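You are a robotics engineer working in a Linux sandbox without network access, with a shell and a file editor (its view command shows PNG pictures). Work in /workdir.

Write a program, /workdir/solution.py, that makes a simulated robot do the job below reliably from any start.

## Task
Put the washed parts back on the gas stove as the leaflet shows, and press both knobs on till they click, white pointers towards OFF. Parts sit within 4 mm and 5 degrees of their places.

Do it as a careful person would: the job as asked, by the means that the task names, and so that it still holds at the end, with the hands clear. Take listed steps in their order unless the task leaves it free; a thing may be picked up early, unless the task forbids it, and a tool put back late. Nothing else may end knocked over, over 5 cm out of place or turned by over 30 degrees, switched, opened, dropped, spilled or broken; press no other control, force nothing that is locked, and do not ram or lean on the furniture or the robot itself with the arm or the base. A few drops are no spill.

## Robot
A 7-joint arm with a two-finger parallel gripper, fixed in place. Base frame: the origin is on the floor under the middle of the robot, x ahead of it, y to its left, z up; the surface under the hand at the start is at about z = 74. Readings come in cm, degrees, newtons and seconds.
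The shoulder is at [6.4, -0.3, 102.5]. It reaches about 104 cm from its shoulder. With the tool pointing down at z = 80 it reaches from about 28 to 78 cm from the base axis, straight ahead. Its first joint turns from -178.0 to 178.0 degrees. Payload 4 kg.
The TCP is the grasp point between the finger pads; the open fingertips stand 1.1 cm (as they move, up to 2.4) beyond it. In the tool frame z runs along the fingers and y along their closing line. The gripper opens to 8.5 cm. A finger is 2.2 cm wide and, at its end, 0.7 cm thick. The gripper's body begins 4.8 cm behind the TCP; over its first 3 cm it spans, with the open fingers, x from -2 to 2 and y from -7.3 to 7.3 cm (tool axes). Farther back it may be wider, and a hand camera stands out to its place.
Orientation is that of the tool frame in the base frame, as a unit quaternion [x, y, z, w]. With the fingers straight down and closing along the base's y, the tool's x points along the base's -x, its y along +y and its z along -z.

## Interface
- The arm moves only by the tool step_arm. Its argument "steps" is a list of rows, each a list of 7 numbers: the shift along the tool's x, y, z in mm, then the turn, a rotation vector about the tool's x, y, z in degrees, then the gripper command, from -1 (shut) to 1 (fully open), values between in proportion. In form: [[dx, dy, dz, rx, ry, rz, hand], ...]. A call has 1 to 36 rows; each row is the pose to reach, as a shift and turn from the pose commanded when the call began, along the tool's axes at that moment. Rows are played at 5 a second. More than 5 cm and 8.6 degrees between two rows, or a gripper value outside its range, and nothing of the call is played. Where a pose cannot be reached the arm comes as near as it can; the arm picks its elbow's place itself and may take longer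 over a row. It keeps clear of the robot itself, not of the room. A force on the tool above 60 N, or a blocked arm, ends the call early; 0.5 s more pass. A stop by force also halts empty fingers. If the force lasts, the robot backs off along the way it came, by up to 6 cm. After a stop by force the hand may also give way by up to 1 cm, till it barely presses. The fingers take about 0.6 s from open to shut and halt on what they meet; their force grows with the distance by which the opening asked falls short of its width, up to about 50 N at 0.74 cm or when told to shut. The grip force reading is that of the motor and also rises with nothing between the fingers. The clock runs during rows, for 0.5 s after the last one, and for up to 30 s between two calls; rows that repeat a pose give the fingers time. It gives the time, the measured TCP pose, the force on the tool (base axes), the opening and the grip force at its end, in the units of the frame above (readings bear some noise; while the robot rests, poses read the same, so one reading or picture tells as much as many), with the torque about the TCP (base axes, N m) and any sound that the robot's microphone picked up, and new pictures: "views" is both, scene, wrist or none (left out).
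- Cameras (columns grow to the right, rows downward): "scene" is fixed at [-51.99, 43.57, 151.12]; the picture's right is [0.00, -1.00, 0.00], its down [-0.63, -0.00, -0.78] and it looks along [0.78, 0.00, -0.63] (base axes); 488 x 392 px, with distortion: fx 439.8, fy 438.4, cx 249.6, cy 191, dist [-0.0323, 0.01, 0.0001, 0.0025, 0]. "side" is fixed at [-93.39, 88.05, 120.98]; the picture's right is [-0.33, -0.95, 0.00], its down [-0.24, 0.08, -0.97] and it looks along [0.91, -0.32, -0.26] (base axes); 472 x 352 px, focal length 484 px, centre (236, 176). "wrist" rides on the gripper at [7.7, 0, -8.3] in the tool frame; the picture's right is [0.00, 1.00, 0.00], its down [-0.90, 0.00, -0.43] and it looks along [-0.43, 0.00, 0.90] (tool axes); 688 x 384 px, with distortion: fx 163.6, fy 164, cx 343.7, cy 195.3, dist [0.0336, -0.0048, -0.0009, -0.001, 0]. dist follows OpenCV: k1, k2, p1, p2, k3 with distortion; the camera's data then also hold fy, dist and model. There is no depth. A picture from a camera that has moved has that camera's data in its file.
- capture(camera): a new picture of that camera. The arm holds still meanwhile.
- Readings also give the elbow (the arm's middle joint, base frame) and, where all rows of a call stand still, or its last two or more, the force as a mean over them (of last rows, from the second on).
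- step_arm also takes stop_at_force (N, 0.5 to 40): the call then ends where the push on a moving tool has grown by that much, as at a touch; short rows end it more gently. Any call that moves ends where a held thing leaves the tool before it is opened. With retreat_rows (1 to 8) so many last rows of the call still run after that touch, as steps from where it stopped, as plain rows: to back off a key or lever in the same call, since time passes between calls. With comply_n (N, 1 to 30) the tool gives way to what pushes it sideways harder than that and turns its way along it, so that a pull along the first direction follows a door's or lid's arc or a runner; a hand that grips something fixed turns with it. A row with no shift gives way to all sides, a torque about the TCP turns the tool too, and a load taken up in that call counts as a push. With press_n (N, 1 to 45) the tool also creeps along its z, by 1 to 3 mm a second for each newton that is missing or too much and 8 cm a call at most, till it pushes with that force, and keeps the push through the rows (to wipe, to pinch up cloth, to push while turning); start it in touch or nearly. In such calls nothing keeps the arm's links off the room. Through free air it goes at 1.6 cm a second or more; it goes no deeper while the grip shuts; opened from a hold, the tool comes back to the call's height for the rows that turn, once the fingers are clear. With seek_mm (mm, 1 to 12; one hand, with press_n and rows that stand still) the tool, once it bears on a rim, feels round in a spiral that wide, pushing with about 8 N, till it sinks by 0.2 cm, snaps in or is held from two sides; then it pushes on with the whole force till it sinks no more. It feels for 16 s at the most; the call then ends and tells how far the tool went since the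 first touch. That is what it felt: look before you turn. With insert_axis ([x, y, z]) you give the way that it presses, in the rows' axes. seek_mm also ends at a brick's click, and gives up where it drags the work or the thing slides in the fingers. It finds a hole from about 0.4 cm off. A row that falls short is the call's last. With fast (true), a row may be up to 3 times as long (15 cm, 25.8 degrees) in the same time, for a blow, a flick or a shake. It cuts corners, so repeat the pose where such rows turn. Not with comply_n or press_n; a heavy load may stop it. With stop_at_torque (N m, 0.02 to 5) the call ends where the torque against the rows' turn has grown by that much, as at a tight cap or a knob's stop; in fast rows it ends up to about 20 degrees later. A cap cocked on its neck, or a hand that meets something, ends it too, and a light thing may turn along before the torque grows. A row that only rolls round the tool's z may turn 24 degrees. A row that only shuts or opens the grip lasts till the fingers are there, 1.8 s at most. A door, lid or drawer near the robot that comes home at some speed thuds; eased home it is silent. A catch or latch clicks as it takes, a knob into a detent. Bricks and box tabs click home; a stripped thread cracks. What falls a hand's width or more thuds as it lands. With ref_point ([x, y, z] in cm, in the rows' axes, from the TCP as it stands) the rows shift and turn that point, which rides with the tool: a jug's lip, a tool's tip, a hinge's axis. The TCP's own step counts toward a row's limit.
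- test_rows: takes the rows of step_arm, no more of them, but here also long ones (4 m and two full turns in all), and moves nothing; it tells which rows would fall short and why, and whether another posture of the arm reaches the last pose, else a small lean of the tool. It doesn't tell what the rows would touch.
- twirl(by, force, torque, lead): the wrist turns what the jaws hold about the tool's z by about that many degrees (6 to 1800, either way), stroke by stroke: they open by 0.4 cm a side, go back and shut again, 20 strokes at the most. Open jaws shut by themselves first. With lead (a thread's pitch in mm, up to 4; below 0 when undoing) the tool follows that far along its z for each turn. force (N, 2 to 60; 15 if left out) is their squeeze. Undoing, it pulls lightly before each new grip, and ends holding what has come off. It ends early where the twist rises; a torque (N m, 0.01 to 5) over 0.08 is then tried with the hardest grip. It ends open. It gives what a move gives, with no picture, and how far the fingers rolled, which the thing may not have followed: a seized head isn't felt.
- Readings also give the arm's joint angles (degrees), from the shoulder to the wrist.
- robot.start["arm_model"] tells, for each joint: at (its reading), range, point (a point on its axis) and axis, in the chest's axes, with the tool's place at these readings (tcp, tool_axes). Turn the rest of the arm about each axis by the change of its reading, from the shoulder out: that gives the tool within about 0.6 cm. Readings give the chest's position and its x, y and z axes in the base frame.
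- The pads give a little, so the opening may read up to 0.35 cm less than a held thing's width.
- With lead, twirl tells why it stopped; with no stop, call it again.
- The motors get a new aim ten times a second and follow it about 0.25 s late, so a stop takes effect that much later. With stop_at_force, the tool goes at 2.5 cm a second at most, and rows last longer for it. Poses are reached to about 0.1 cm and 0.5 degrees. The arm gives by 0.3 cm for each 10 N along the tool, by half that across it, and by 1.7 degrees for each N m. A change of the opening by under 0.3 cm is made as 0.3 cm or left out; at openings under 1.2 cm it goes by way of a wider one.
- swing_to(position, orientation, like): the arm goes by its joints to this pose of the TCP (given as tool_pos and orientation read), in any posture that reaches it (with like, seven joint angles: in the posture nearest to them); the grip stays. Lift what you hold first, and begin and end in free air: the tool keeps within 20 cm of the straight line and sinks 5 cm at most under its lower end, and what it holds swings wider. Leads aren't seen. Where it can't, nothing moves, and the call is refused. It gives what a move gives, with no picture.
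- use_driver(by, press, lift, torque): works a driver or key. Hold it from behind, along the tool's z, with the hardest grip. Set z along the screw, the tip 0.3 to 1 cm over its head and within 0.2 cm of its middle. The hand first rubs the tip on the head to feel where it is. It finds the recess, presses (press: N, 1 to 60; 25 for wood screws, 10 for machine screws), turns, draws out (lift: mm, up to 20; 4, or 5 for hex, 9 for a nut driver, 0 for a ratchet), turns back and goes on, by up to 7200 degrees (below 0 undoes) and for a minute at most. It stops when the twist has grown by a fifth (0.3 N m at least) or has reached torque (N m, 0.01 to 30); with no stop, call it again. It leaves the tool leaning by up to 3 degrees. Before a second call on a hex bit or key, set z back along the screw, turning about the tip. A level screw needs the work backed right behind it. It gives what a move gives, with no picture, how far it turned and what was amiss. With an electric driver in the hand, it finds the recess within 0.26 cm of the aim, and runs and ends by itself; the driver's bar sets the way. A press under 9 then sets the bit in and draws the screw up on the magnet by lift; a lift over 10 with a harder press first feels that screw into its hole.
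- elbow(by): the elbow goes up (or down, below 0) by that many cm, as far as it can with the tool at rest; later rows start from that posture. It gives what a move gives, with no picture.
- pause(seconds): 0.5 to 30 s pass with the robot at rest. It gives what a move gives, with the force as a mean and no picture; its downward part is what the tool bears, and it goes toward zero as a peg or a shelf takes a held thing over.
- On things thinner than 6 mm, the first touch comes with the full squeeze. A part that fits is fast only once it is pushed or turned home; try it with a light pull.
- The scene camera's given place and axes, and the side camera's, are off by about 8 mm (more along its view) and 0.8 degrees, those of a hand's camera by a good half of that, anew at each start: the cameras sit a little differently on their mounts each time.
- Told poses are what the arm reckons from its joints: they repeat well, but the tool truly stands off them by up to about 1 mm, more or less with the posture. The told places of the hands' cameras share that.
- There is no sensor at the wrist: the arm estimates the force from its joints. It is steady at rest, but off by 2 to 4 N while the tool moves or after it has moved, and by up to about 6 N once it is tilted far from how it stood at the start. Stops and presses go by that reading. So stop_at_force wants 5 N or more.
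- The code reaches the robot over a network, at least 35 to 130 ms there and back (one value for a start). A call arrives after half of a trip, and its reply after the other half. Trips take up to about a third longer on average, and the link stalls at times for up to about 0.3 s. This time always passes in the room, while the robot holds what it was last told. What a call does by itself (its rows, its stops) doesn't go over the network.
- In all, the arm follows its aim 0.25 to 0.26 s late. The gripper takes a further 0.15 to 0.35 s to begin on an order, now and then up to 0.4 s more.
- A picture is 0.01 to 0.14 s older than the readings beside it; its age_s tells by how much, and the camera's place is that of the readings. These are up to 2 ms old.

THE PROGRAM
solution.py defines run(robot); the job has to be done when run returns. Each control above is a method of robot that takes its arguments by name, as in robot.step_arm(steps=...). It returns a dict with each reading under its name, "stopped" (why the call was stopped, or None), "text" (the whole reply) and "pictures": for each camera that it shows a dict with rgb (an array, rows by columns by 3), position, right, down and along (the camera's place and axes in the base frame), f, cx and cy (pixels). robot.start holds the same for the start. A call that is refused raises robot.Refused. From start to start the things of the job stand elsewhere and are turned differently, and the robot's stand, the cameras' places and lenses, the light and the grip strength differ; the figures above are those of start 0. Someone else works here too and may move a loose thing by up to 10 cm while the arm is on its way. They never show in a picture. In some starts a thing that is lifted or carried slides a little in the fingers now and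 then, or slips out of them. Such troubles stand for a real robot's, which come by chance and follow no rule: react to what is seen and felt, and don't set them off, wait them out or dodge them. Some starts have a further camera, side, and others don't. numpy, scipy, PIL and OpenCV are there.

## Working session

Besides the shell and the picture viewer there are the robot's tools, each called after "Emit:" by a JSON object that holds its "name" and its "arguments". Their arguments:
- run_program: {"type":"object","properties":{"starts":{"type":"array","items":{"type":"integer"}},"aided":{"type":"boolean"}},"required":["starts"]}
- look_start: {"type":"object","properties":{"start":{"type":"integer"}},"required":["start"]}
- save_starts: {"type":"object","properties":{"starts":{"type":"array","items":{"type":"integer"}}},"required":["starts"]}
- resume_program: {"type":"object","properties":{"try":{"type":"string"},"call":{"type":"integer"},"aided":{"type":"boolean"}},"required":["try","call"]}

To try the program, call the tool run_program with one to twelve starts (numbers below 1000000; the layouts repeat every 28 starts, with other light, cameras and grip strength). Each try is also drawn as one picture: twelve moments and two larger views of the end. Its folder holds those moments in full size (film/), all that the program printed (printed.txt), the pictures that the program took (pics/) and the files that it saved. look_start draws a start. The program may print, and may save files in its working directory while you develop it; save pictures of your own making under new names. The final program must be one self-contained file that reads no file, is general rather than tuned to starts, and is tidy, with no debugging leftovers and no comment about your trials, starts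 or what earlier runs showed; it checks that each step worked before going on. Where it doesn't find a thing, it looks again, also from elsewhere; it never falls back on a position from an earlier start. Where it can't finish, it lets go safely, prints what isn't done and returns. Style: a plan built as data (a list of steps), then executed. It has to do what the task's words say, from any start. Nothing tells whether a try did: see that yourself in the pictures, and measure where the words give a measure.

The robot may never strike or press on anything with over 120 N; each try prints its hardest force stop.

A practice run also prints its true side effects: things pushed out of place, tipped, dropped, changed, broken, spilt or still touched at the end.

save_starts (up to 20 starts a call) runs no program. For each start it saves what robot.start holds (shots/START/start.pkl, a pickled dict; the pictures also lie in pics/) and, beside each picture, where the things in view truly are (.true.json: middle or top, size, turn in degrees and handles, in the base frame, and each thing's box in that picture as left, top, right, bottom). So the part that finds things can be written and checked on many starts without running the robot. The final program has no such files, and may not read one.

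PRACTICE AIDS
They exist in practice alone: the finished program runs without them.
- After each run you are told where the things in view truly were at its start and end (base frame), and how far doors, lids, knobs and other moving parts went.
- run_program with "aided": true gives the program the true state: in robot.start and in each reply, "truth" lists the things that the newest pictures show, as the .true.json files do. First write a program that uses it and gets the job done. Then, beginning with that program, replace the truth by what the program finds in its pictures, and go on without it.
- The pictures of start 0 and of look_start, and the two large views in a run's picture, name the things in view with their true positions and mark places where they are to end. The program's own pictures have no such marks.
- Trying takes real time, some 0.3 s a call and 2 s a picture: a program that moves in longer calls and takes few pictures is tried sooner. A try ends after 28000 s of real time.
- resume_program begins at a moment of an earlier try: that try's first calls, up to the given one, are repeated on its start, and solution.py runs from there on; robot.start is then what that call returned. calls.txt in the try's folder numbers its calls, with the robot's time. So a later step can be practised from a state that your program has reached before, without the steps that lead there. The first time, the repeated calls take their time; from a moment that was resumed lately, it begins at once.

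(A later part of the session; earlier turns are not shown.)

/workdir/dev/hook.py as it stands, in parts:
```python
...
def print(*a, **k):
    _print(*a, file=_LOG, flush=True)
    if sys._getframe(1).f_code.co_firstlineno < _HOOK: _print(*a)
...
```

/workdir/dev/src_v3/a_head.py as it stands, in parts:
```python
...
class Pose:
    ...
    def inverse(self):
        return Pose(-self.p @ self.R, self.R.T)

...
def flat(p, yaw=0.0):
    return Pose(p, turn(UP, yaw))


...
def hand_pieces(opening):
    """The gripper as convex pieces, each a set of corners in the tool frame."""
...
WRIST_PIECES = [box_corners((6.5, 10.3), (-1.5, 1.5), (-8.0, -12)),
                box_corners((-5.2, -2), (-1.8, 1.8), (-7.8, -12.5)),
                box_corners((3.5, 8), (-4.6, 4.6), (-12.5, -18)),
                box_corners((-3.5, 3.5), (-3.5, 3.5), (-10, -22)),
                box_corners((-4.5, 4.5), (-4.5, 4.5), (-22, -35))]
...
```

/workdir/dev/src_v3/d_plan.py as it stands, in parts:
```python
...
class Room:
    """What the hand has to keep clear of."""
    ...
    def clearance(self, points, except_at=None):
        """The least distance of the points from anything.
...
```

```bash
cd /workdir && cat src/b_vision.py
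```

```text
# -------------------------------------------------------------------- vision

class View:
    """A picture with its camera. mount is how the camera truly sits, against how it is said to."""

    def __init__(self, picture, mount=np.zeros(6), tool=None, opening=OPEN, stove=None):
        self.picture, self.tool, self.stove = picture, tool, stove
        self.rgb = picture["rgb"].astype(np.float32)
        self.grey = self.rgb.mean(2)
        white = np.median(self.rgb[self.grey >= np.percentile(self.grey, 70)], 0)
        self.rgb *= white.mean() / white
        u, _, v = np.linalg.svd(np.stack([picture[k] for k in ("right", "down", "along")], 1))
        self.said = Pose(picture["position"], u @ v)
        self.remount(mount)
        self.free = np.zeros(self.grey.shape, np.float32)
        self.free[2:-2, 2:-2] = 1
        self._slopes = {}
        if tool is not None:
            for piece in hand_pieces(opening):
                self.free = self.without(tool(piece), 2 if mount.any() else 9)

    def remount(self, mount):
        self.camera = self.said * Pose(mount[:3], turn(mount[3:]))

    def without(self, corners, margin):
        """The mask of usable pixels, less those that a convex body covers."""
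        points = (corners[:, None] + (corners[None] - corners[:, None]) * np.linspace(0, 1, 9)[:, None, None, None])
        points = points.reshape(-1, 3)
        points = points[self.camera.local(points)[:, 2] > 0.3]
        mask = self.free.copy()
        if len(points):
            hull = cv2.convexHull(self.project(points).clip(-3000, 3000).astype(np.int32))
            cv2.fillConvexPoly(mask, hull, 0)
            cv2.polylines(mask, [hull], True, 0, 2 * margin)
        return mask

    def project(self, points):
        c = self.picture
        q = self.camera.local(points)
        depth = np.maximum(q[..., 2], 1e-3)
        x, y = q[..., 0] / depth, q[..., 1] / depth
        k1, k2, p1, p2, k3 = c.get("dist", np.zeros(5))
        r = np.minimum(x * x + y * y, 7)
        gain = 1 + r * (k1 + r * (k2 + r * k3))
        return np.stack([c["cx"] + c["f"] * (x * gain + 2 * p1 * x * y + p2 * (r + 2 * x * x)),
                         c["cy"] + c.get("fy", c["f"]) * (y * gain + p1 * (r + 2 * y * y) + 2 * p2 * x * y)], -1)

    def at(self, image, points):
        """The image's values where these points appear; zero outside it."""
        pixels = self.project(points).clip(-9, 9999).astype(np.float32)
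        values = cv2.remap(image, pixels.reshape(-1, pixels.shape[-2], 2), None, cv2.INTER_LINEAR)
        return values.reshape(pixels.shape[:-1] + image.shape[2:])

    def slopes(self, blur):
        """Edge strength and direction (as a doubled angle), scaled by the strongest edge nearby."""
        if blur not in self._slopes:
            smooth = cv2.GaussianBlur(np.sqrt(self.rgb + 10), (0, 0), blur)
            gx, gy = cv2.Scharr(smooth, -1, 1, 0) / 32, cv2.Scharr(smooth, -1, 0, 1) / 32
            size = np.sqrt((gx * gx + gy * gy).mean(2)) + 1e-6
            scale = cv2.GaussianBlur(cv2.dilate(size, np.ones((7, 7))), (0, 0), 1.5) + 0.12 / blur
            field = np.dstack([size * size, (gx * gx - gy * gy).mean(2), 2 * (gx * gy).mean(2)])
            self._slopes[blur] = field * (self.free / size / scale)[..., None]
        return self._slopes[blur]


def grid(centre, half, cell):
    steps = np.arange(-round(half / cell), round(half / cell) + 1) * cell
    return centre + steps[None, :, None] * X + steps[:, None, None] * Y


def peak(scores):
    return np.unravel_index(np.argmax(scores), scores.shape)


def band_mean(image, inner, outer, cell):
    offsets = grid(np.zeros(3), outer + cell, cell)
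    r = apart(offsets, np.zeros(3))
    kernel = np.clip((outer - r) / cell + 0.5, 0, 1) * (np.clip((r - inner) / cell + 0.5, 0, 1) if inner else 1)
    return cv2.filter2D(image, -1, (kernel / kernel.sum()).astype(np.float32))


def ramp(value, bad, good):
    return np.clip((value - bad) / (good - bad), 0, 1)


def guess_stove(views):
    """The likeliest pose of the stove: a dark oblong on a light ground, its front towards the robot."""
    places = grid(np.array([*SHOULDER[:2], COUNTER_GUESS + STOVE_HEIGHT]), 130, 1.0)
    dark = np.zeros(places.shape[:2], np.float32)
    for view in views:
        seen = view.at(view.free, places)
        ratio = view.at(view.grey, places) / np.percentile(view.grey, 85)
        dark += seen * (2 * ramp(ratio, 0.6, 0.35) - 1) / len(views)
    offsets, distance = grid(np.zeros(3), 34, 1.0), apart(places, SHOULDER)
    best = (-np.inf, None)
    for yaw in range(0, 180, 2):
        outside = (np.abs(offsets @ turn(UP, yaw))[..., :2] - GLASS_HALF).max(-1)
        inner, border = (outside < 0) * (1.0 + 2 * (outside > -3)), (outside > 0) & (outside < 3)
        scores = cv2.filter2D(dark, -1, (inner / inner.sum() - border / border.sum()).astype(np.float32))
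        scores[(distance < 35) | (distance > 95)] = -9
        if scores.max() > best[0]:
            middle = places[peak(scores)]
            facing = heading(yaw + 90) @ (middle - SHOULDER) > 0
            best = (scores.max(), flat(middle, yaw if facing else yaw + 180) * Pose(-GLASS_MIDDLE))
    return best[1]


def find_stub(view, centre, inner, outer, reach, sizes):
    """Where a stub's bright rim lies, within reach of centre, at that height and in one of the sizes; or None."""
    def match(size):
        template = cv2.GaussianBlur(((r > size * inner) & (r < size * outer)).astype(np.float32), (0, 0), 1.5)
        return size, cv2.matchTemplate(image, template, cv2.TM_CCOEFF_NORMED)

    cell, half = 0.05, outer + 0.6
    if view.at(view.free, centre + outer * heading(np.arange(0, 360, 15))).min() < 1:
        return None
    r, image = apart(grid(centre, half, cell), centre), view.at(view.grey, grid(centre, half + reach, cell))
    size, scores = max(map(match, sizes), key=lambda option: option[1].max())
    if scores.max() < 0.6:
        return None
    centre = centre + cell * (np.array([*peak(scores)[::-1], 0]) - (X + Y) * (len(scores) - 1) / 2)
    rays, steps = heading(np.arange(0, 360, 7.5)), np.arange(-0.3, 0.301, 0.02)
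    for _ in range(3):
        rows, misses = [], []
        for radius, sign in ((size * inner, 1), (size * outer, -1)):
            rise = sign * np.gradient(view.at(view.grey, centre + rays[:, None] * (radius + steps)[:, None]), axis=1)
            weight = np.maximum(rise - 0.5 * rise.max(1, keepdims=True), 0) + 1e-9
            rows.append(np.c_[rays[:, :2], np.full(len(rays), sign), np.ones(len(rays))])
            misses.append(weight @ steps / weight.sum(1))
        rows, misses = np.vstack(rows), np.concatenate(misses)
        shift = least_squares(lambda x: rows @ x - misses, np.zeros(4), loss="soft_l1", f_scale=0.03).x
        centre = centre + [shift[0], shift[1], 0]
    return centre


def calibrate(views, stove):
    """Finds the camera's mount and the stove's pose from many views of the stubs."""
    def residuals(x):
        for view in views:
            view.remount(x[:6])
        pose = flat(x[6:9], x[9])
        return np.concatenate([view.project(pose(stub)) - pixel for view, stub, pixel in seen] + [x[:6] * 0.3])

    x = np.r_[np.zeros(6), stove.p, stove.yaw]
    for reach, sizes in ((6.0, np.arange(0.8, 1.21, 0.04)), (2.0, (0.95, 1, 1.05)), (0.5, (1,))):
        seen = []
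        for view in views:
            for stub, inner, outer in STUBS:
                centre = find_stub(view, flat(x[6:9], x[9])(stub), inner, outer, reach, sizes)
                if centre is not None:
                    seen.append((view, stub, view.project(centre)))
        if len(seen) < 10:
            raise Trouble("the burner stubs showed in too few pictures")
        x = least_squares(residuals, x, loss="soft_l1", f_scale=0.3).x
        error = np.percentile(np.abs(residuals(x)), 80)
    if error > 0.8:
        raise Trouble("the pictures of the burner stubs disagree")
    return x[:6], flat(x[6:9], x[9])


def edge_scores(view, points, tangents, blur, variants=None):
    """For each edge point, or each slightly moved variant of it, how well an edge of the picture runs through it."""
    u, v = unit(view.project(points + 0.02 * tangents) - view.project(points) + 1e-9).T
    found = view.at(view.slopes(blur), points if variants is None else variants)
    return 0.25 * found[..., 0] - 0.75 * (found[..., 1] * (u * u - v * v) + found[..., 2] * (2 * u * v))


def behind_stove(stove, eye, points):
    """Which points the stove's glass hides from an eye."""
    eye, points = stove.local(eye), stove.local(points)
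    crossing = eye + (points - eye) * eye[2] / np.maximum(eye[2] - points[:, 2:], 1e-3)
    return (points[:, 2] < -1) & (eye[2] > 0) & (np.abs(crossing - GLASS_MIDDLE)[:, :2] < GLASS_HALF + 0.2).all(1)


def shown_edges(view, shape, pose):
    """A part's edge points that the picture shows, and their directions; none if it shows too few."""
    points, tangents = shape.edges_from(pose.local(view.camera.p))
    if not len(points):
        return points, tangents
    usable = view.at(view.free, pose(points)) > 0.5
    if view.stove is not None:
        usable &= ~behind_stove(view.stove, view.camera.p, pose(points))
    usable &= usable.mean() > 0.3
    return pose(points[usable]), tangents[usable] @ pose.R.T


def evidence(views, shape, pose, blur=0.7, shifts=np.zeros((1, 3))):
    """How much the pictures speak for a pose, at each shift: every stretch of edge counts once, for or against."""
    total = np.zeros(len(shifts))
    for view in views:
        points, tangents = shown_edges(view, shape, pose)
        if len(points):
            pixels = view.project(points)
            crowd = np.exp(-((pixels[:, None] - pixels) ** 2).sum(-1) / 12).sum(1)
            total += (edge_scores(view, points, tangents, blur, points + shifts[:, None]) - 0.25) @ (1 / crowd)
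    return total


def fit(views, shape, pose, spread, axes=np.eye(3), pivot=None):
    """Moves a part's pose till its edges lie on those of the pictures, and tells how well they do.

    spread is how far it may plausibly shift along and turn about the axes."""
    spread, rng = np.array(spread, float), np.random.default_rng(0)
    pivot = pose(shape.middle) if pivot is None else pivot
    mean, root, best = np.zeros(6), np.eye(6), pose
    for blur in (2.0, 2.0, 1.2, 1.2, 1.2, 0.7, 0.7, 0.7, 0.7, 0.7):
        tries = mean + rng.normal(size=(50 * np.count_nonzero(spread), 6)) @ root
        turns = Rotation.from_rotvec(-(tries * spread)[:, 3:] @ axes.T, degrees=True).as_matrix()
        places = (pivot + (tries * spread)[:, :3] @ axes.T)[:, None]
        scores = []
        for view in views:
            points, tangents = shown_edges(view, shape, best)
            if len(points):
                variants = (pose(best.local(points)) - pivot) @ turns + places
                scores.append(edge_scores(view, points, tangents, blur, variants))
        if not scores:
            return pose, 0.0
        scores = np.hstack(scores).mean(1) - 0.002 * (tries[:, spread > 0] ** 2).sum(1)
        top = tries[np.argsort(-scores)[:len(tries) // 10]]
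        mean = top.mean(0)
        root = np.linalg.cholesky(1.5 * np.cov(top.T) + 0.1 * root.T @ root).T
        spin = turn(axes @ (mean * spread)[3:])
        best = Pose(pivot + spin @ (pose.p - pivot) + axes @ (mean * spread)[:3], spin @ pose.R)
    return best, float(scores.max())


def pointer_angle(view, shape, pose):
    """The angle of a knob's white pointer in the knob's frame, or None where it does not show."""
    angles, along, across = np.arange(0, 360, 3.0), np.linspace(0.3, 1.25, 12), np.linspace(-0.4, 0.4, 41)
    light = view.at(view.grey, pose(heading(angles)[:, None] * along[:, None] + UP * shape.height)).mean(1)
    light = sum(np.roll(light, k) for k in range(-2, 3))
    if light.max() < 1.25 * (np.median(light) + 1):
        return None
    stripe = flat(UP * shape.height, angles[np.argmax(light)])
    for _ in range(3):
        light = view.at(view.grey, (pose * stripe)(along[:, None, None] * X + across[:, None] * Y))
        rise = np.gradient(cv2.blur(light, (5, 1)), axis=1)
        sides = [np.maximum(edge - 0.5 * edge.max(1, keepdims=True), 1e-6) for edge in (rise, -rise)]
        slope, offset = np.polyfit(along, np.mean([side @ across / side.sum(1) for side in sides], 0), 1)
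        stripe = stripe * flat(offset * Y, np.degrees(np.arctan(slope)))
    return stripe.yaw


def with_pointer(views, shape, pose):
    """A knob's pose, turned about its axis as its pointer shows; None where it does not show."""
    angles = [angle for angle in (pointer_angle(view, shape, pose) for view in views) if angle is not None]
    return spun(pose, angles[0] + np.median(wrap(np.subtract(angles, angles[0])))) if angles else None


# The edge score of a clear match, and the share of it that still counts as a match.
GOOD_SCORE = {"tray": 0.5, "cup": 0.48, "ring": 0.58, "cap": 0.8, "support": 0.62, "knob": 0.58}
MATCH = 0.65
# For a part that lies any way up: the least evidence that counts, and the edge score that leaves no doubt.
ENOUGH_EVIDENCE, SURE_SCORE = 5, 0.45


def trace_bars(view, shape, pose):
    """Matches a pan support as dark lines, since from afar its bars are too thin to show two edges.

    The score tells how evenly dark they are along their whole length."""
    prong = [(shape.radius - inward, 0, z) for inward, z in PRONG_SPINE]
    bars = np.vstack([(shape.radius - 0.93) * heading(np.arange(0, 360, 5)) + 0.65 * UP]
                     + [prong @ turn(UP, angle) for angle in (0, 90, 180, 270)])
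    ground = cv2.morphologyEx(view.grey, cv2.MORPH_CLOSE, np.ones((15, 15)))
    dark = view.free * (1 - view.grey / (ground + 1))
    for half, yaws in ((0.8, np.arange(0, 90, 3)), (0.15, np.arange(-2, 2.1, 0.5))):
        shifts = grid(np.zeros(3), half, half / 5).reshape(-1, 3)
        i, j = peak(np.array([view.at(dark, spun(pose, yaw)(bars) + shifts[:, None]).mean(1) for yaw in yaws]))
        pose = spun(pose, yaws[i]) + shifts[j]
    shown = view.at(dark, pose(bars))[view.at(view.free, pose(bars)) > 0.99]
    if len(shown) < len(bars) / 2:
        return pose, 0.0
    faint, strong = np.percentile(shown, (20, 80))
    return pose, 1.25 * faint / max(strong, 0.45)


def measure(view, shape, centre):
    """The pose of a part that stands upright near centre, and a score that is about 1 for a clear match."""
    if shape.kind == "support":
        return trace_bars(view, shape, flat(centre))
    pose = flat(centre)
    if shape.kind == "knob":
        for slack in (0.2, 0.08):
            pose = with_pointer([view], shape, pose)
            if pose is None:
                return flat(centre), 0.0
            pose, score = fit([view], shape, pose, (slack, slack, 0, 0, 0, 2))
    else:
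        pose, score = fit([view], shape, pose, (0.3, 0.3, 0, 0, 0, 0))
    return pose, score / GOOD_SCORE[shape.kind]


class Sighting:
    """A part where it was seen, the score of the match, and the upright cylinder that holds the part."""

    def __init__(self, shape, pose, score=1.0):
        self.shape, self.pose, self.score = shape, pose, score
        self.middle, points = pose(shape.middle), pose(shape.points)
        self.radius, self.top = apart(points, self.middle).max(), points[:, 2].max()


def scan(view, floor, free):
    """The parts that stand on the level floor below the camera, best match first."""
    height = view.camera.p[2] - floor
    cell = np.clip(height / 170, 0.12, 0.25)
    places = grid(np.array([*view.camera.p[:2], floor]), min(1.1 * height + 8, 42), cell)
    layers, found = {}, []

    def layer(z):
        z = round(z * 2) / 2
        if z not in layers:
            rgb = view.at(view.rgb, places + z * UP)
            smooth = cv2.GaussianBlur(np.sqrt(rgb + 10), (0, 0), 1.0)
            gx, gy = cv2.Scharr(smooth, -1, 1, 0) / 32, cv2.Scharr(smooth, -1, 0, 1) / 32
            seen = view.at(free, places + z * UP)
            gain = seen / ((gx * gx + gy * gy).mean(2) + 0.07 ** 2)
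            layers[z] = (gain * (gx * gx - gy * gy).mean(2), gain * 2 * (gx * gy).mean(2), seen,
                         rgb.mean(2) + 1, (rgb[..., 0] - rgb[..., 2]) / (rgb[..., 0] + rgb[..., 2] + 10))
        return layers[z]

    def rim_score(r, z):
        offsets = grid(np.zeros(3), r + 2 * cell, cell)
        angle = 2 * np.arctan2(offsets[..., 1], offsets[..., 0])
        kernel = np.maximum(1 - np.abs(apart(offsets, np.zeros(3)) - r) / cell, 0)
        return sum(cv2.filter2D(field, -1, (kernel * wave(angle) / kernel.sum()).astype(np.float32))
                   for field, wave in zip(layer(z), (np.cos, np.sin)))

    for shape in SHAPES.values():
        rims = shape.section[TOP_RIMS[shape.kind]]
        (outer, z), inner = rims[0], rims[-1][0]
        _, _, seen, grey, yellow = layer(z)
        if shape.kind in ("cap", "knob"):
            inner = 0
        shade = band_mean(grey, inner, outer - 0.1, cell) / band_mean(grey, outer + 0.6, outer + 1.4, cell)
        brass = ramp(band_mean(yellow, inner, outer - 0.1, cell), 0.06, 0.12)
        if shape.kind == "ring":
            colour = brass
        elif shape.kind in ("tray", "cup"):
            colour = (1 - brass) * ramp(shade, 0.45, 0.6)
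        else:
            glare = 0.25 if shape.kind == "knob" else 0  # a knob's top is glossy
            colour = (1 - brass) * ramp(shade - glare, 0.9, 0.7)
        scores = np.mean([rim_score(*rim) for rim in rims], 0) * colour
        scores *= (band_mean(seen, 0, outer, cell) > 0.75) & (apart(places, view.camera.p) < 1.1 * height)
        for _ in range(3):
            index = peak(scores)
            if scores[index] < 0.3:
                break
            pose, score = measure(view, shape, places[index])
            found.append(Sighting(shape, pose, score * colour[index]))
            scores[apart(places, places[index]) < shape.radius] = 0
    kept = []
    for new in sorted(found, key=lambda s: -s.score):
        if new.score > MATCH and not any(overlap(new, old) for old in kept):
            kept.append(new)
    return kept


def overlap(a, b):
    """Whether two sightings claim the same spot."""
    return apart(a.middle, b.middle) < 0.7 * (a.radius + b.radius)


ATTITUDES = [turn(UP, 360 * k / count) @ turn(Y, tilt)
             for tilt, count in ((0, 1), (180, 1), (25, 6), (50, 10), (72, 12), (95, 12), (125, 8), (155, 5))
             for k in range(count)]


def sweep(views, shape, spot, half, cell):
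    """For each attitude, the evidence and the likeliest pose of a part that lies so on a level floor near spot."""
    shifts, found = grid(np.zeros(3), half, cell).reshape(-1, 3), []
    for axes in ATTITUDES:
        pose = shape.resting(axes, spot)
        totals = evidence(views, shape, pose, 1.2, shifts)
        found.append((totals.max(), pose + shifts[totals.argmax()]))
    return found


def ranked(options):
    """The things of (merit, thing) pairs, best first."""
    return [thing for _, thing in sorted(options, key=lambda option: -option[0])]


def has_colour(views, shape, pose):
    """Whether the pictures show the part's own colour there."""
    samples = [view.at(view.rgb, pose(shape.core))[view.at(view.free, pose(shape.core)) > 0.5]
               / np.percentile(view.grey, 90) for view in views]
    red, green, blue = np.median(np.vstack(samples), 0) if sum(map(len, samples)) else np.zeros(3)
    if red - blue > 0.15 * (red + blue):
        return COLOURS[shape.kind] == "brass"
    return {"black": 0 < green < 0.68, "steel": green > 0.33, "brass": False}[COLOURS[shape.kind]]


def refine(views, shape, pose):
    """The exact pose of a part that lies roughly so, turned any way about its own axis, and its score."""
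    if shape.period:
        options = [spun(pose, angle) for angle in range(0, shape.period, 6)]
        pose = max(options, key=lambda option: evidence(views, shape, option, 1.2)[0])
    tilt = min(8, 25 / shape.radius)
    return fit(views, shape, pose, (0.2, 0.2, 0.2, tilt, tilt, 2 if shape.period else 0), pose.R)


def identify(views, shape, floor):
    """The edge score and pose of a part that lies, any way up, on or a little over a point of the floor; or None."""
    guesses = [guess for z in range(6) for guess in sweep(views, shape, floor + z * UP, 1.6, 0.2)]
    fits = [refine(views, shape, pose) for pose in [pose for _, pose in guesses[:2]] + ranked(guesses)[:6]]
    fits = [(evidence(views, shape, pose)[0], (score, pose)) for pose, score in fits
            if score > 0.32 and shape.lowest(pose) > floor[2] - 0.3]
    if not any(total > ENOUGH_EVIDENCE for total, _ in fits):
        return None
    score, pose = ranked(fits)[0]
    if min(pose.tilt, 180 - pose.tilt) < 6 and shape.lowest(pose) < floor[2] + 0.3:
        level = turn(UP, pose.yaw) @ turn(X, 180 * round(pose.tilt / 180))
        pose = shape.resting(level, np.array([*pose(shape.middle)[:2], floor[2]]))
    return (score, pose) if has_colour(views, shape, pose) else None
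```

```bash
cd /workdir && cat src/c_arm.py; cat dev/lib.py; cat dev/hook.py; cat dev/mkresume.py; cat /tmp/t46.py; cat /tmp/ed.py
```

```text
# -------------------------------------------------------------------- motion

NEAREST, FARTHEST = 26.5, 72.6  # from the shoulder to the wrist
GIVE = 0.03  # how far the arm yields for each newton


def wrist_of(tool):
    return tool.p - HAND * tool.R[:, 2] - SHOULDER


def reach_to(wrist):
    """The shoulder and elbow angles that put the wrist there, elbow up, and the forearm's axes."""
    d = np.clip(np.linalg.norm(wrist), 15, UPPER_ARM + FOREARM - 0.01)
    j1 = bearing(wrist)
    at_shoulder = np.arccos((UPPER_ARM ** 2 + d * d - FOREARM ** 2) / (2 * UPPER_ARM * d))
    j2 = 90 - np.degrees(np.arcsin(unit(wrist)[2]) + at_shoulder)
    j4 = 180 - np.degrees(np.arccos((UPPER_ARM ** 2 + FOREARM ** 2 - d * d) / (2 * UPPER_ARM * FOREARM)))
    return j1, j2, j4, turn(UP, j1) @ turn(Y, j2 + j4)


def posture(tool):
    """The seven joint angles for a tool pose."""
    j1, j2, j4, forearm = reach_to(wrist_of(tool))
    axes = forearm.T @ tool.R
    j5 = -bearing(axes[:, 2])
    j5 = wrap(j5 + 180) if abs(j5) > 110 else j5
    axes = turn(UP, j5) @ axes
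    j6, j7 = np.degrees(np.arctan2((axes[0, 2], axes[1, 0]), (axes[2, 2], -axes[1, 1])))
    return np.array([j1, j2, 0, j4, j5, j6, j7])


def reachable(tool, spare=0.0):
    if not NEAREST + spare - 0.01 <= np.linalg.norm(wrist_of(tool)) <= FARTHEST - spare + 0.01:
        return False
    joints = np.abs(posture(tool))
    return joints[4] < 100 and joints[5] < 110 and joints[6] < 160 - 10 * spare


def within_reach(tool):
    """The pose, moved level towards or away from the shoulder as far as the arm's reach asks."""
    wrist = wrist_of(tool)
    length = np.clip(np.linalg.norm(wrist), NEAREST, FARTHEST)
    return tool + heading(bearing(wrist)) * (np.sqrt(max(length ** 2 - wrist[2] ** 2, 0)) - np.hypot(*wrist[:2]))


def straight(a, b, stride=2.0):
    """The poses after a on the straight way to b."""
    spin = rotvec(b.R @ a.R.T)
    n = int(max(np.linalg.norm(b.p - a.p) / stride, np.linalg.norm(spin) / 7.5)) + 1
    return [Pose(a.p + (b.p - a.p) * t, turn(spin, t) @ a.R) for t in np.arange(1, n + 1) / n]


def arc(a, b, stride=3.5, inward=0):
    """The poses after a on the way round the shoulder to b, bent inward by that much at its middle.

    The wrist's joints turn evenly, and so keep clear of their stops."""
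    def numbers(tool):
        j1, j2, _, j4, j5, j6, j7 = posture(tool)
        return np.array([j1, np.hypot(*wrist_of(tool)[:2]), tool.p[2], j5, j2 + j4 + j6, j7])

    def between(t):
        angle, radius, z, j5, pitch, j7 = first + (last - first) * t
        radius -= inward * np.sin(np.pi * t)
        axes = a.R if t < 0.5 else b.R
        for _ in range(4):
            wrist = radius * heading(angle) + UP * (z - HAND * axes[2, 2] - SHOULDER[2])
            _, j2, j4, forearm = reach_to(wrist)
            axes = forearm @ turn(UP, -j5) @ turn(Y, pitch - j2 - j4) @ turn(UP, 180 - j7)
        return within_reach(Pose(SHOULDER + wrist + HAND * axes[:, 2], axes))

    first, last = numbers(a), numbers(b)
    n = int(np.linalg.norm(b.p - a.p) / stride + np.abs(last - first)[3:].max() / 20) + 1
    poses = [a] + [between(t) for t in np.arange(1, n) / n] + [b]
    return [pose for u, v in zip(poses, poses[1:]) for pose in straight(u, v, 1.3 * stride)]


class Arm:
    """The robot's controls, in absolute poses."""

    def __init__(self, robot):
        self.robot, self.mount, self.hand, self.heard = robot, np.zeros(6), 1.0, ""
        self._note(robot.start)

    def _note(self, reply):
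        self.reply = reply
        self.tool = Pose(reply["tool_pos"], Rotation.from_quat(reply["orientation"]).as_matrix())
        self.opening = reply["gripper_width"]
        self.heard += str(reply.get("heard", ""))

    def follow(self, poses, **options):
        """Moves through the poses; tells whether the arm got to the last one unhindered."""
        while poses:
            batch, poses = poses[:36], poses[36:]
            steps = [[*(10 * self.tool.local(pose.p)), *rotvec(self.tool.R.T @ pose.R), self.hand] for pose in batch]
            self._note(self.robot.step_arm(steps=np.array(steps).tolist(), views="none", **options))
            if "left the tool" in (self.reply["stopped"] or ""):
                raise Dropped("it slipped out of the fingers")
            if self.reply["stopped"] or np.linalg.norm(self.tool.p - batch[-1].p) > 1.5:
                return False
        return True

    def move(self, poses, **options):
        if not self.follow(poses + poses[-1:], **options):
            raise Trouble("the arm was held up on its way")

    def line(self, goal, stride=2.0, **options):
        self.move(straight(self.tool, goal, stride), **options)

    def settle(self, goal):
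        """Takes out what a move has left of its error."""
        for _ in range(3):
            if np.linalg.norm(self.tool.p - goal.p) < 0.04 and angle_between(goal.R, self.tool.R) < 0.3:
                break
            self.line(goal)

    def feel(self, goal, stride, force):
        """Goes slowly towards a pose; tells whether it got there without touching anything."""
        return self.follow(straight(self.tool, goal, stride) + [goal], stop_at_force=force)

    def press(self, force, **options):
        """Pushes straight down with that force, then eases off to a light touch."""
        self.follow([self.tool] * 8, press_n=force, insert_axis=(-UP @ self.tool.R).tolist(), **options)
        for _ in range(8):
            if self.reply["force"][2] > 8:
                self.follow([self.tool + UP * GIVE * (self.reply["force"][2] - 3)] * 2)

    def swing(self, goal):
        """Goes to a pose in free air, in the elbow-up posture."""
        try:
            self._note(self.robot.swing_to(position=goal.p.tolist(), like=posture(goal).tolist(),
                                           orientation=Rotation.from_matrix(goal.R).as_quat().tolist()))
        except self.robot.Refused:
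            self.move(arc(self.tool, goal))

    def straighten(self):
        """Brings the joints back to the posture that moves are planned for."""
        if abs(self.reply["joint angles"][2]) > 15:
            self._note(self.robot.elbow(by=10))
        if np.abs(self.reply["joint angles"] - posture(self.tool))[[2, 4]].max() > 60:
            here = self.tool
            self.line(within_reach(here + UP * max(SHOULDER[2] - here.p[2], 0)))
            self.swing(self.tool)
            self.line(here)

    def set_opening(self, opening):
        """Sets the opening that the fingers take with the next move."""
        self.hand = float(np.clip(2 * opening / OPEN - 1, -1, 1))

    def grip(self, opening):
        self.set_opening(opening)
        self.follow([self.tool])

    def look(self, stove=None):
        reply = self.robot.capture(camera="wrist")
        return View(reply["pictures"]["wrist"], self.mount, self.tool, self.opening, stove)


import glob,pickle,os,sys,time
src=''.join(open(f).read() for f in sorted(glob.glob('/workdir/src/*.py')))
exec(compile(src,'core','exec'))
from PIL import Image
np.set_printoptions(precision=2,suppress=True,linewidth=200)
def load(f,m=np.zeros(6)):
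    d=pickle.load(open(f,'rb')); v=View(d['pic'],m,Pose(d['pos'],Rotation.from_quat(d['q']).as_matrix()),d['w']); v.d=d; return v
def short(n):
    w=n.split(); return 'knob' if w[-1]=='knob' else w[0]+' '+w[-1]
def true_stove(truth):
    st=[t for t in truth if t['name']=='gas stove'][0]; return flat([*st['centre'][:2],81.75],st['yaw'])*Pose([0,.93,0])
def draw(v,items,k=3):
    im=cv2.resize(v.rgb.clip(0,255).astype(np.uint8),None,fx=k,fy=k,interpolation=cv2.INTER_CUBIC)
    cs,_=cv2.findContours(cv2.resize((v.free>.5).astype(np.uint8),None,fx=k,fy=k,interpolation=cv2.INTER_NEAREST),cv2.RETR_LIST,cv2.CHAIN_APPROX_SIMPLE); cv2.drawContours(im,cs,-1,(0,128,255),1)
    for sh,pose in items:
        p,t=sh.edges_from(pose.local(v.camera.p))
        for u in (v.project(pose(p))+.5)*k-.5: cv2.circle(im,tuple(int(x) for x in np.round(u)),1,(255,0,0),-1)
    return im
def crop(v,sh,pose,size=320,k=4):
    im=draw(v,[(sh,pose)],k); u=v.project(pose(sh.points))*k; c=(u.min(0)+u.max(0))/2; h=int((u.max(0)-u.min(0)).max()*.65)+10
    return cv2.resize(cv2.getRectSubPix(im,(2*h,2*h),tuple(float(x) for x in c)),(size,size),interpolation=cv2.INTER_AREA)
def sheet(ims,cols,out='/workdir/pics/a.png'):
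    ims=list(ims)+[ims[0]*0]*(-len(ims)%cols)
    Image.fromarray(np.vstack([np.hstack(ims[i:i+cols]) for i in range(0,len(ims),cols)])).save(out)
def loadv(f):
    d=pickle.load(open(f,'rb')); v=View(d['pic'],d['mount'],Pose(d['pos'],Rotation.from_quat(d['q']).as_matrix()),d['w']); v.d=d
    v.held=d['held'] and Pose(*d['held']); v.stove=d['stove'] and flat(*d['stove']); v.shape=d['shape'] and SHAPES[d['shape']]; return v
def vfile(run,n): return glob.glob(f'/workdir/runs/{run}/v{n:03d}_*.pkl')[0]
import json
def replay(run):
    v0=loadv(vfile('023_start115',16)); rel=v0.said.inverse()*v0.tool
    fs=sorted(glob.glob(f'/workdir/runs/{run}/pics/*_wrist.png'))[1:]
    def mk(f,mount=np.zeros(6),stove=None,w=OPEN):
        pic=json.load(open(f[:-3]+'json')); pic['rgb']=np.array(Image.open(f).convert('RGB'))
        return View(pic,mount,View(pic).said*rel,w,stove)
    st=guess_stove([mk(fs[0])]); mount,stove=calibrate([mk(f) for f in fs[1:15]],st)
    return (lambda n,w=OPEN: mk(f'/workdir/runs/{run}/pics/{n:03d}_wrist.png',mount,stove,w)),Room(stove)
def rescan(v,room):
    return scan(v,room.counter,v.without(room.stove(GLASS_MIDDLE + box_corners((-25, 25), (-13.5, 13.5), (0, -7))), 1))


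# ---- development hooks
import pickle, sys
np.set_printoptions(precision=2, suppress=True, linewidth=200)
_LOG = open('log.txt', 'w'); _print = print
def print(*a, **k):
    _print(*a, file=_LOG, flush=True)
    if sys._getframe(1).f_code.co_firstlineno < _HOOK: _print(*a)
_HOOK = sys._getframe().f_lineno
_N = [0]; _TRUTH = [None]; _JOB = [None]
def _short(n):
    w = n.split(); return 'knob' if w[-1] == 'knob' else w[0] + ' ' + w[-1]
def _look(self, stove=None):
    reply = self.robot.capture(camera="wrist")
    _TRUTH[0] = reply.get('truth'); _N[0] += 1
    job = _JOB[0]; who = sys._getframe(1).f_code.co_name
    for k in (2, 3, 4):
        if who in ('look_from', 'look_round', '<listcomp>'): who = sys._getframe(k).f_code.co_name
    d = dict(pic=reply["pictures"]["wrist"], pos=self.reply['tool_pos'], q=self.reply['orientation'], truth=reply.get('truth'), w=self.opening,
             mount=self.mount, who=who, shape=job.shape and job.shape.name, held=job.held and (job.held.p, job.held.R),
             stove=job.room and (job.room.stove.p, job.room.stove.yaw))
    pickle.dump(d, open(f'v{_N[0]:03d}_{who}.pkl', 'wb'))
    return View(reply["pictures"]["wrist"], self.mount, self.tool, self.opening, stove)
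Arm.look = _look
def _err(shape, pose):
    if not _TRUTH[0]: return ''
    c = pose(UP * shape.height / 2)
    ts = [t for t in _TRUTH[0] if _short(t['name']) == shape.name]
    if not ts: return 'no truth'
    t = min(ts, key=lambda t: np.linalg.norm(c - t['centre']))
    return f"err {c - t['centre']} tilt {pose.tilt:.1f}/{t.get('tilt')} yaw {wrap(pose.yaw - t['yaw'] - 90, shape.period) if shape.period else 0:.1f}"
_fit = fit
def fit(views, shape, pose, *a, **k):
    out = _fit(views, shape, pose, *a, **k); view = views[0]
    who = sys._getframe(1).f_code.co_name
    if who not in ('measure', 'refine'):
        print(f"  v{_N[0]} {who} {shape.name} score {out[1]:.2f} moved {view.tool.R.T @ (out[0].p - pose.p)} {view.tool.R.T @ rotvec(out[0].R @ pose.R.T)} | before {_err(shape, pose)} | after {_err(shape, out[0])}")
    return out
_follow = Arm.follow
def follow(self, poses, **o):
    try: ok = _follow(self, poses, **o)
    except Dropped:
        print(f"  DROP at tool {_JOB[0].room.stove.local(self.tool.p)} {self.reply['stopped'][:20]} w {self.opening} t {self.reply['time']}"); raise
    r = self.reply
    if not ok or o.get('press_n') or 'heard' in r:
        print(f"  follow {sys._getframe(1).f_code.co_name} {o} stopped={(r['stopped'] or '')[:70]} short {self.tool.p - poses[-1].p} F {r['force']} w {self.opening} t {r['time']}", {k: v for k, v in r.items() if not k.startswith(('stopped', 'joints')) and k not in ('stopped', 'text', 'time', 'tool_pos', 'orientation', 'force', 'ft_torque', 'gripper_width', 'grasp_force', 'joint angles', 'elbow', 'chest position', 'chest axes', 'pictures', 'truth')})
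    return ok
Arm.follow = follow
_init = Job.__init__
def init(self, robot):
    _init(self, robot); _JOB[0] = self
Job.__init__ = init
_do = Job.do
def do(self, step):
    print(f"== {step.title} t={self.arm.reply['time']} joints {self.arm.reply['joint angles']}")
    return _do(self, step)
Job.do = do
_grip = Arm.grip
def grip(self, w):
    job = _JOB[0]
    if job.held is not None and w > 0:
        P = job.room.stove.inverse() * self.tool * job.held
        print(f"  release at {P.p} tilt {P.tilt:.1f} yaw {P.yaw:.1f}")
    _grip(self, w)
    if w == 0: print(f"  grip w {self.opening} f {self.reply['grasp_force']} tilt {self.tool.tilt:.0f}")
Arm.grip = grip
_fs = Job.find_stove
def fs(self):
    _fs(self); S = self.room.stove
    print('mount', self.arm.mount, 'stove', S.p, round(S.yaw, 2), [(t['centre'], t['yaw']) for t in _TRUTH[0] or [] if t['name'] == 'gas stove'], S((0, -.93, 0)))
Job.find_stove = fs
_sv = Job.survey
def sv(self, *a, **k):
    out = _sv(self, *a, **k)
    print('survey', len(self.room.loose), [(s.shape.name, round(float(s.score), 2)) for s in self.room.loose])
    return out
Job.survey = sv
_search = Job.search
def search(self, first):
    import time; t = time.time()
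    out = _search(self, first)
    print(f"  SEARCH v{_N[0]} {time.time() - t:.0f}s ->", out and (self.room.stove.local(out(self.shape.middle)), _err(self.shape, out)))
    return out
Job.search = search
_sd = Job.set_down
def sd(self, goal):
    print(f"  SET DOWN at {self.room.stove.local(goal.p)} tilt {goal.tilt:.0f}")
    return _sd(self, goal)
Job.set_down = sd
_sc = scan
def scan(view, floor, free):
    out = _sc(view, floor, free)
    print(f"  v{_N[0]} scan", [(s.shape.name, round(float(s.score), 2)) for s in out])
    return out
_wp = with_pointer
def with_pointer(views, shape, pose):
    out = _wp(views, shape, pose)
    if sys._getframe(1).f_code.co_name != 'measure': print('  pointer', out and _err(shape, out), out and round(wrap(out.yaw - pose.yaw), 1))
    return out
# usage: mkresume.py RUN FIRST_STEP 'extra code'
import sys,glob,pickle,subprocess
run,first=sys.argv[1],int(sys.argv[2]); extra=sys.argv[3] if len(sys.argv)>3 else 'pass'
d=pickle.load(open(sorted(glob.glob(f'/workdir/runs/{run}/v*.pkl'))[-1],'rb'))
subprocess.run(['/workdir/dev/build.sh'])
open('/workdir/solution.py','a').write(f'''

def run(robot):
    robot.start.setdefault("pictures", {{}})
    job = Job(robot); job.arm.mount = np.array({d['mount'].tolist()}); job.room = room = Room(flat({d['stove'][0].tolist()}, {float(d['stove'][1])}))
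    room.fitted = [Sighting(SHAPES[s.part], room.stove * flat(s.seat, 90)) for s in PLAN[:{first}]]
    room.top = room.stove(box_corners((-52, 52), (-29, 8), (0,)))[[0, 1, 3, 2], :2]
    steps = PLAN[{first}:]
'''+''.join('    '+l+'\n' for l in extra.split('\n'))+'''    for step in steps: job.do(step)
    job.withdraw()
''')
exec(open('/workdir/dev/lib.py').read())
V,room=replay('027_start193'); st=room.stove; ims=[]
G=st(along_polygon(GLASS_MIDDLE+np.array([(-25,-13.5,0),(25,-13.5,0),(25,13.5,0),(-25,13.5,0)]),.7)[0])
for n in (507,509,519,532,538,541,546,557,564):
    v=V(n); im=cv2.resize(v.rgb.clip(0,255).astype(np.uint8),None,fx=2,fy=2)
    im=(255*(im/255.)**.6).astype(np.uint8)
    for u in v.project(G[v.camera.local(G)[:,2]>1])*2+.5: cv2.circle(im,tuple(int(x) for x in u.clip(-99,9999)),2,(255,0,0),-1)
    cv2.putText(im,str(n),(10,60),0,2,(255,255,0),3); ims.append(cv2.resize(im,(660,368),interpolation=cv2.INTER_AREA))
    T=st.inverse()*v.tool; print(n,T.p,T.R[:,2],T.R[:,1],'clear',round(room.clearance(v.tool(hand_points(4.7))),2))
sheet(ims,3)
def sub(p,old,new):
    p='/workdir/'+p; s=open(p).read(); assert s.count(old)==1,(p,s.count(old),old); open(p,'w').write(s.replace(old,new))
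a,b,c,d,e='src/a_head.py','src/b_vision.py','src/c_arm.py','src/d_plan.py','src/e_job.py'
```

```bash
cd /workdir && ls runs/027_start193 | head; sed -n 470,505p runs/027_start193/calls.txt | cut -c1-330; cat runs/027_start193/printed.txt | head -30; ls runs/027_start193/film
```

```text
calls.txt
film
film.png
pics
printed.txt
solution.py
470 800.9 s step_arm
471 802.2 s step_arm
472 803.8 s step_arm
473 808.6 s step_arm
474 809.8 s elbow
475 811.0 s step_arm
476 811.0 s capture
477 813.2 s step_arm
478 813.3 s capture
479 815.5 s step_arm
480 815.6 s capture
481 839.5 s step_arm
482 839.6 s capture
483 841.4 s step_arm
484 841.5 s capture
485 843.3 s step_arm
486 843.4 s capture
487 853.2 s step_arm
488 853.2 s capture
489 855.7 s step_arm
490 856.7 s step_arm
491 858.6 s step_arm
492 859.9 s step_arm
493 860.0 s capture
494 864.9 s step_arm
495 868.4 s step_arm
496 869.8 s step_arm
497 871.3 s step_arm
498 875.9 s step_arm
499 877.0 s step_arm
500 877.1 s capture
501 879.1 s step_arm
502 879.2 s capture
503 881.1 s step_arm
504 881.2 s capture
505 902.2 s step_arm
left burner cap: it slipped out of the fingers
right pan support: it slipped out of the fingers
right knob: it slipped out of the fingers
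right knob: it does not lie on its seat
right knob: it does not lie on its seat
right knob: it does not lie on its seat
right knob: it does not lie on its seat
right knob: it does not lie on its seat
right knob: it does not lie on its seat
right knob: it does not lie on its seat
right knob: it does not lie on its seat
right knob: it does not lie on its seat
Stopped: the right knob could not be fitted. Not done: right knob.
00_0s.png
01_49s.png
02_109s.png
03_173s.png
04_267s.png
05_421s.png
06_587s.png
07_767s.png
08_950s.png
09_1181s.png
10_1453s.png
11_1803s.png
```

```bash
cd /workdir && cat > solution.py <<'E'
def run(robot):
    s = robot.start
    print({k: s[k] for k in ("tool_pos", "orientation", "force", "joint angles", "elbow", "gripper_width", "stopped", "time")})
    robot.capture(camera="scene")
    robot.capture(camera="wrist")
E
```

```text
(no output)
```

Emit:
{"name": "resume_program", "arguments": {"try": "027_start193", "call": 495}}

```text
start 193: the program ran to its end; ended at 869 s after 2 calls; force stops 0; side effects: stove knob large is still touched; picture: runs/028_start193/film.png
truly, at the start (base frame, cm): gas stove middle [37.8, 46.9, 78.8], turned -43.0 degrees; large drip tray middle [59.3, -1.3, 74.8], turned 52.0 degrees; large burner cup middle [19.5, 32.7, 75.2], turned 92.0 degrees; large brass burner ring middle [31.4, 18.2, 74.9], turned 130.0 degrees; large burner cap middle [5.6, 45.5, 74.8], turned 153.0 degrees; large pan support middle [11.5, 84.1, 77.4], turned -2.0 degrees; small drip tray middle [0.5, 61.6, 74.8], turned -37.0 degrees; small burner cup middle [25.3, 25.3, 75.2], turned -30.0 degrees; small brass burner ring middle [12.5, 40.0, 74.9], turned -80.0 degrees; small burner cap middle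 [46.0, 6.2, 74.8], turned -41.0 degrees; small pan support middle [73.6, 19.9, 77.4], turned -95.0 degrees; stove knob middle [-8.9, 67.5, 75.1], turned -23.0 degrees; stove knob middle [52.2, 14.9, 75.1], turned 177.0 degrees
truly, at the end (base frame, cm): gas stove middle [37.8, 46.9, 78.8], turned -43.0 degrees; large drip tray middle [28.6, 56.7, 82.6], turned 144.0 degrees; large burner cup middle [28.6, 56.7, 83.8], turned 94.0 degrees; large brass burner ring middle [28.6, 56.8, 85.3], turned 161.0 degrees; large burner cap middle [28.6, 56.8, 86.3], turned 155.0 degrees; large pan support middle [28.7, 56.8, 85.2], turned -43.0 degrees; small drip tray middle [48.3, 38.5, 82.6], turned -80.0 degrees; small burner cup middle [48.3, 38.2, 83.8], turned -43.0 degrees; small brass burner ring middle [48.3, 38.3, 85.3], turned -128.0 degrees; small burner cap middle [48.4, 38.3, 86.3], turned -10.0 degrees; small pan support middle [48.3, 38.3, 85.2], turned -43.0 degrees; stove knob middle [3.8, 68.1, 75.3], turned -18.0 degrees; stove knob middle [27.3, 41.7, 83.0], turned -43.0 degrees
{'tool_pos': [3.78, 66.38, 76.3], 'orientation': [0.583, 0.606, 0.375, -0.391], 'force': [0.0, 2.6, 1.0], 'joint angles': [99.8, 65.0, 11.2, 115.3, 1.9, -65.4, -11.2], 'elbow': [0.0, 37.71, 120.1], 'gripper_width': 3.36, 'stopped': "stopped in row 14: the force on the tool changed by as much as was asked; the commanded pose now lies on the row's line, as far along as the tool got", 'time': 868.4}
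```

Emit:
{"name": "resume_program", "arguments": {"try": "027_start193", "call": 497}}

```text
start 193: the program ran to its end; ended at 871 s after 2 calls; force stops 0; side effects: stove is still touched; picture: runs/029_start193/film.png
truly, at the start (base frame, cm): gas stove middle [37.8, 46.9, 78.8], turned -43.0 degrees; large drip tray middle [59.3, -1.3, 74.8], turned 52.0 degrees; large burner cup middle [19.5, 32.7, 75.2], turned 92.0 degrees; large brass burner ring middle [31.4, 18.2, 74.9], turned 130.0 degrees; large burner cap middle [5.6, 45.5, 74.8], turned 153.0 degrees; large pan support middle [11.5, 84.1, 77.4], turned -2.0 degrees; small drip tray middle [0.5, 61.6, 74.8], turned -37.0 degrees; small burner cup middle [25.3, 25.3, 75.2], turned -30.0 degrees; small brass burner ring middle [12.5, 40.0, 74.9], turned -80.0 degrees; small burner cap middle [46.0, 6.2, 74.8], turned -41.0 degrees; small pan support middle [73.6, 19.9, 77.4], turned -95.0 degrees; stove knob middle [-8.9, 67.5, 75.1], turned -23.0 degrees; stove knob middle [52.2, 14.9, 75.1], turned 177.0 degrees
truly, at the end (base frame, cm): gas stove middle [37.7, 46.6, 78.8], turned -43.0 degrees; large drip tray middle [28.4, 56.4, 82.6], turned 145.0 degrees; large burner cup middle [28.4, 56.4, 83.8], turned 94.0 degrees; large brass burner ring middle [28.5, 56.5, 85.3], turned 162.0 degrees; large burner cap middle [28.4, 56.5, 86.3], turned 155.0 degrees; large pan support middle [28.5, 56.4, 85.2], turned -42.0 degrees; small drip tray middle [48.3, 38.3, 82.6], turned -79.0 degrees; small burner cup middle [48.3, 38.1, 83.8], turned -42.0 degrees; small brass burner ring middle [48.3, 38.2, 85.3], turned -128.0 degrees; small burner cap middle [48.4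, 38.2, 86.3], turned -10.0 degrees; small pan support middle [48.3, 38.2, 85.2], turned -42.0 degrees; stove knob middle [3.8, 67.9, 75.1], turned -18.0 degrees; stove knob middle [27.2, 41.4, 83.0], turned -42.0 degrees
{'tool_pos': [3.23, 61.39, 78.68], 'orientation': [0.582, 0.606, 0.368, -0.398], 'force': [-9.2, 14.6, -7.7], 'joint angles': [99.4, 61.7, 10.1, 125.7, 2.7, -72.9, -10.4], 'elbow': [0.5, 36.71, 122.3], 'gripper_width': 6.2, 'stopped': None, 'time': 871.3}
```

Emit:
{"name": "resume_program", "arguments": {"try": "027_start193", "call": 498}}

```text
start 193: the program ran to its end; ended at 876 s after 2 calls; force stops 0; side effects: none; picture: runs/030_start193/film.png
truly, at the start (base frame, cm): gas stove middle [37.8, 46.9, 78.8], turned -43.0 degrees; large drip tray middle [59.3, -1.3, 74.8], turned 52.0 degrees; large burner cup middle [19.5, 32.7, 75.2], turned 92.0 degrees; large brass burner ring middle [31.4, 18.2, 74.9], turned 130.0 degrees; large burner cap middle [5.6, 45.5, 74.8], turned 153.0 degrees; large pan support middle [11.5, 84.1, 77.4], turned -2.0 degrees; small drip tray middle [0.5, 61.6, 74.8], turned -37.0 degrees; small burner cup middle [25.3, 25.3, 75.2], turned -30.0 degrees; small brass burner ring middle [12.5, 40.0, 74.9], turned -80.0 degrees; small burner cap middle [46.0, 6.2, 74.8], turned -41.0 degrees; small pan support middle [73.6, 19.9, 77.4], turned -95.0 degrees; stove knob middle [-8.9, 67.5, 75.1], turned -23.0 degrees; stove knob middle [52.2, 14.9, 75.1], turned 177.0 degrees
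truly, at the end (base frame, cm): gas stove middle [37.7, 46.5, 78.8], turned -42.0 degrees; large drip tray middle [28.3, 56.2, 82.6], turned 145.0 degrees; large burner cup middle [28.3, 56.2, 83.8], turned 95.0 degrees; large brass burner ring middle [28.4, 56.3, 85.3], turned 162.0 degrees; large burner cap middle [28.4, 56.3, 86.3], turned 155.0 degrees; large pan support middle [28.4, 56.3, 85.2], turned -42.0 degrees; small drip tray middle [48.3, 38.3, 82.6], turned -79.0 degrees; small burner cup middle [48.3, 38.1, 83.8], turned -42.0 degrees; small brass burner ring middle [48.4, 38.2, 85.3], turned -127.0 degrees; small burner cap middle [48.4, 38.2, 86.3], turned -9.0 degrees; small pan support middle [48.3, 38.2, 85.2], turned -42.0 degrees; stove knob middle [3.8, 67.9, 75.1], turned -18.0 degrees
{'tool_pos': [-5.7, 59.86, 91.45], 'orientation': [0.638, 0.77, 0.002, 0.007], 'force': [0.6, 0.1, 1.0], 'joint angles': [97.2, 48.0, -9.4, 58.1, 7.9, 75.0, -4.9], 'elbow': [2.59, 31.01, 130.69], 'gripper_width': 6.32, 'stopped': None, 'time': 875.9}
```

```bash
cd /workdir && ls runs/029_start193 runs/029_start193/pics runs/029_start193/film | tail -30; cat > /tmp/t50.py <<'E'
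exec(open('/workdir/dev/lib.py').read())
st=flat((38.44,47.53,81.77),-43.15); room=Room(st)
for nm,p,q,w in (('495',[3.78, 66.38, 76.3],[0.583, 0.606, 0.375, -0.391],4.7),('497',[3.23, 61.39, 78.68],[0.582, 0.606, 0.368, -0.398],6.2)):
    T=Pose(p,Rotation.from_quat(q).as_matrix()); L=st.inverse()*T
    print(nm,L.p,L.R.T,'tilt',180-T.tilt)
    for i,piece in enumerate(hand_pieces(w)+WRIST_PIECES):
        pts=((piece[:,None]+piece[None])/2).reshape(-1,3)
        dense=(piece[:,None,None]+(piece[None,:,None]-piece[:,None,None])*np.linspace(0,1,21)[None,None,:,None]).reshape(-1,3)
        print(i,round(room.clearance(T(pts)),2),round(room.clearance(T(dense)),2))
E
python3 /tmp/t50.py
```

```text
runs/029_start193:
calls.txt
film
film.png
pics
printed.txt
solution.py

runs/029_start193/film:
00_865s.png
01_865s.png
02_865s.png
03_871s.png
04_871s.png
05_871s.png
06_871s.png
07_871s.png
08_871s.png
09_871s.png
10_871s.png
11_871s.png

runs/029_start193/pics:
553_scene.json
553_scene.png
554_wrist.json
554_wrist.png
495 [-38.18  -9.95  -5.47] [[-0.29  0.29  0.91]
 [ 0.7   0.71 -0.  ]
 [-0.65  0.64 -0.41]] tilt 65.58403483252346
0 2.52 2.52
1 0.38 0.38
2 0.9 0.9
3 1.84 1.84
4 0.37 0.37
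5 0.89 0.89
6 1.83 1.83
7 8.26 8.26
8 0.77 0.77
9 4.06 3.97
10 2.48 1.79
11 6.42 6.15
497 [-35.17 -13.97  -3.09] [[-0.29  0.3   0.91]
 [ 0.69  0.72 -0.02]
 [-0.66  0.63 -0.41]] tilt 65.65567010260284
0 2.25 2.1
1 2.94 2.94
2 3.47 3.47
3 4.4 4.4
4 2.82 2.82
5 3.33 3.33
6 0.0 0.0
7 8.36 8.31
8 3.11 3.11
9 5.53 5.53
10 2.67 2.61
11 9.55 9.55
```

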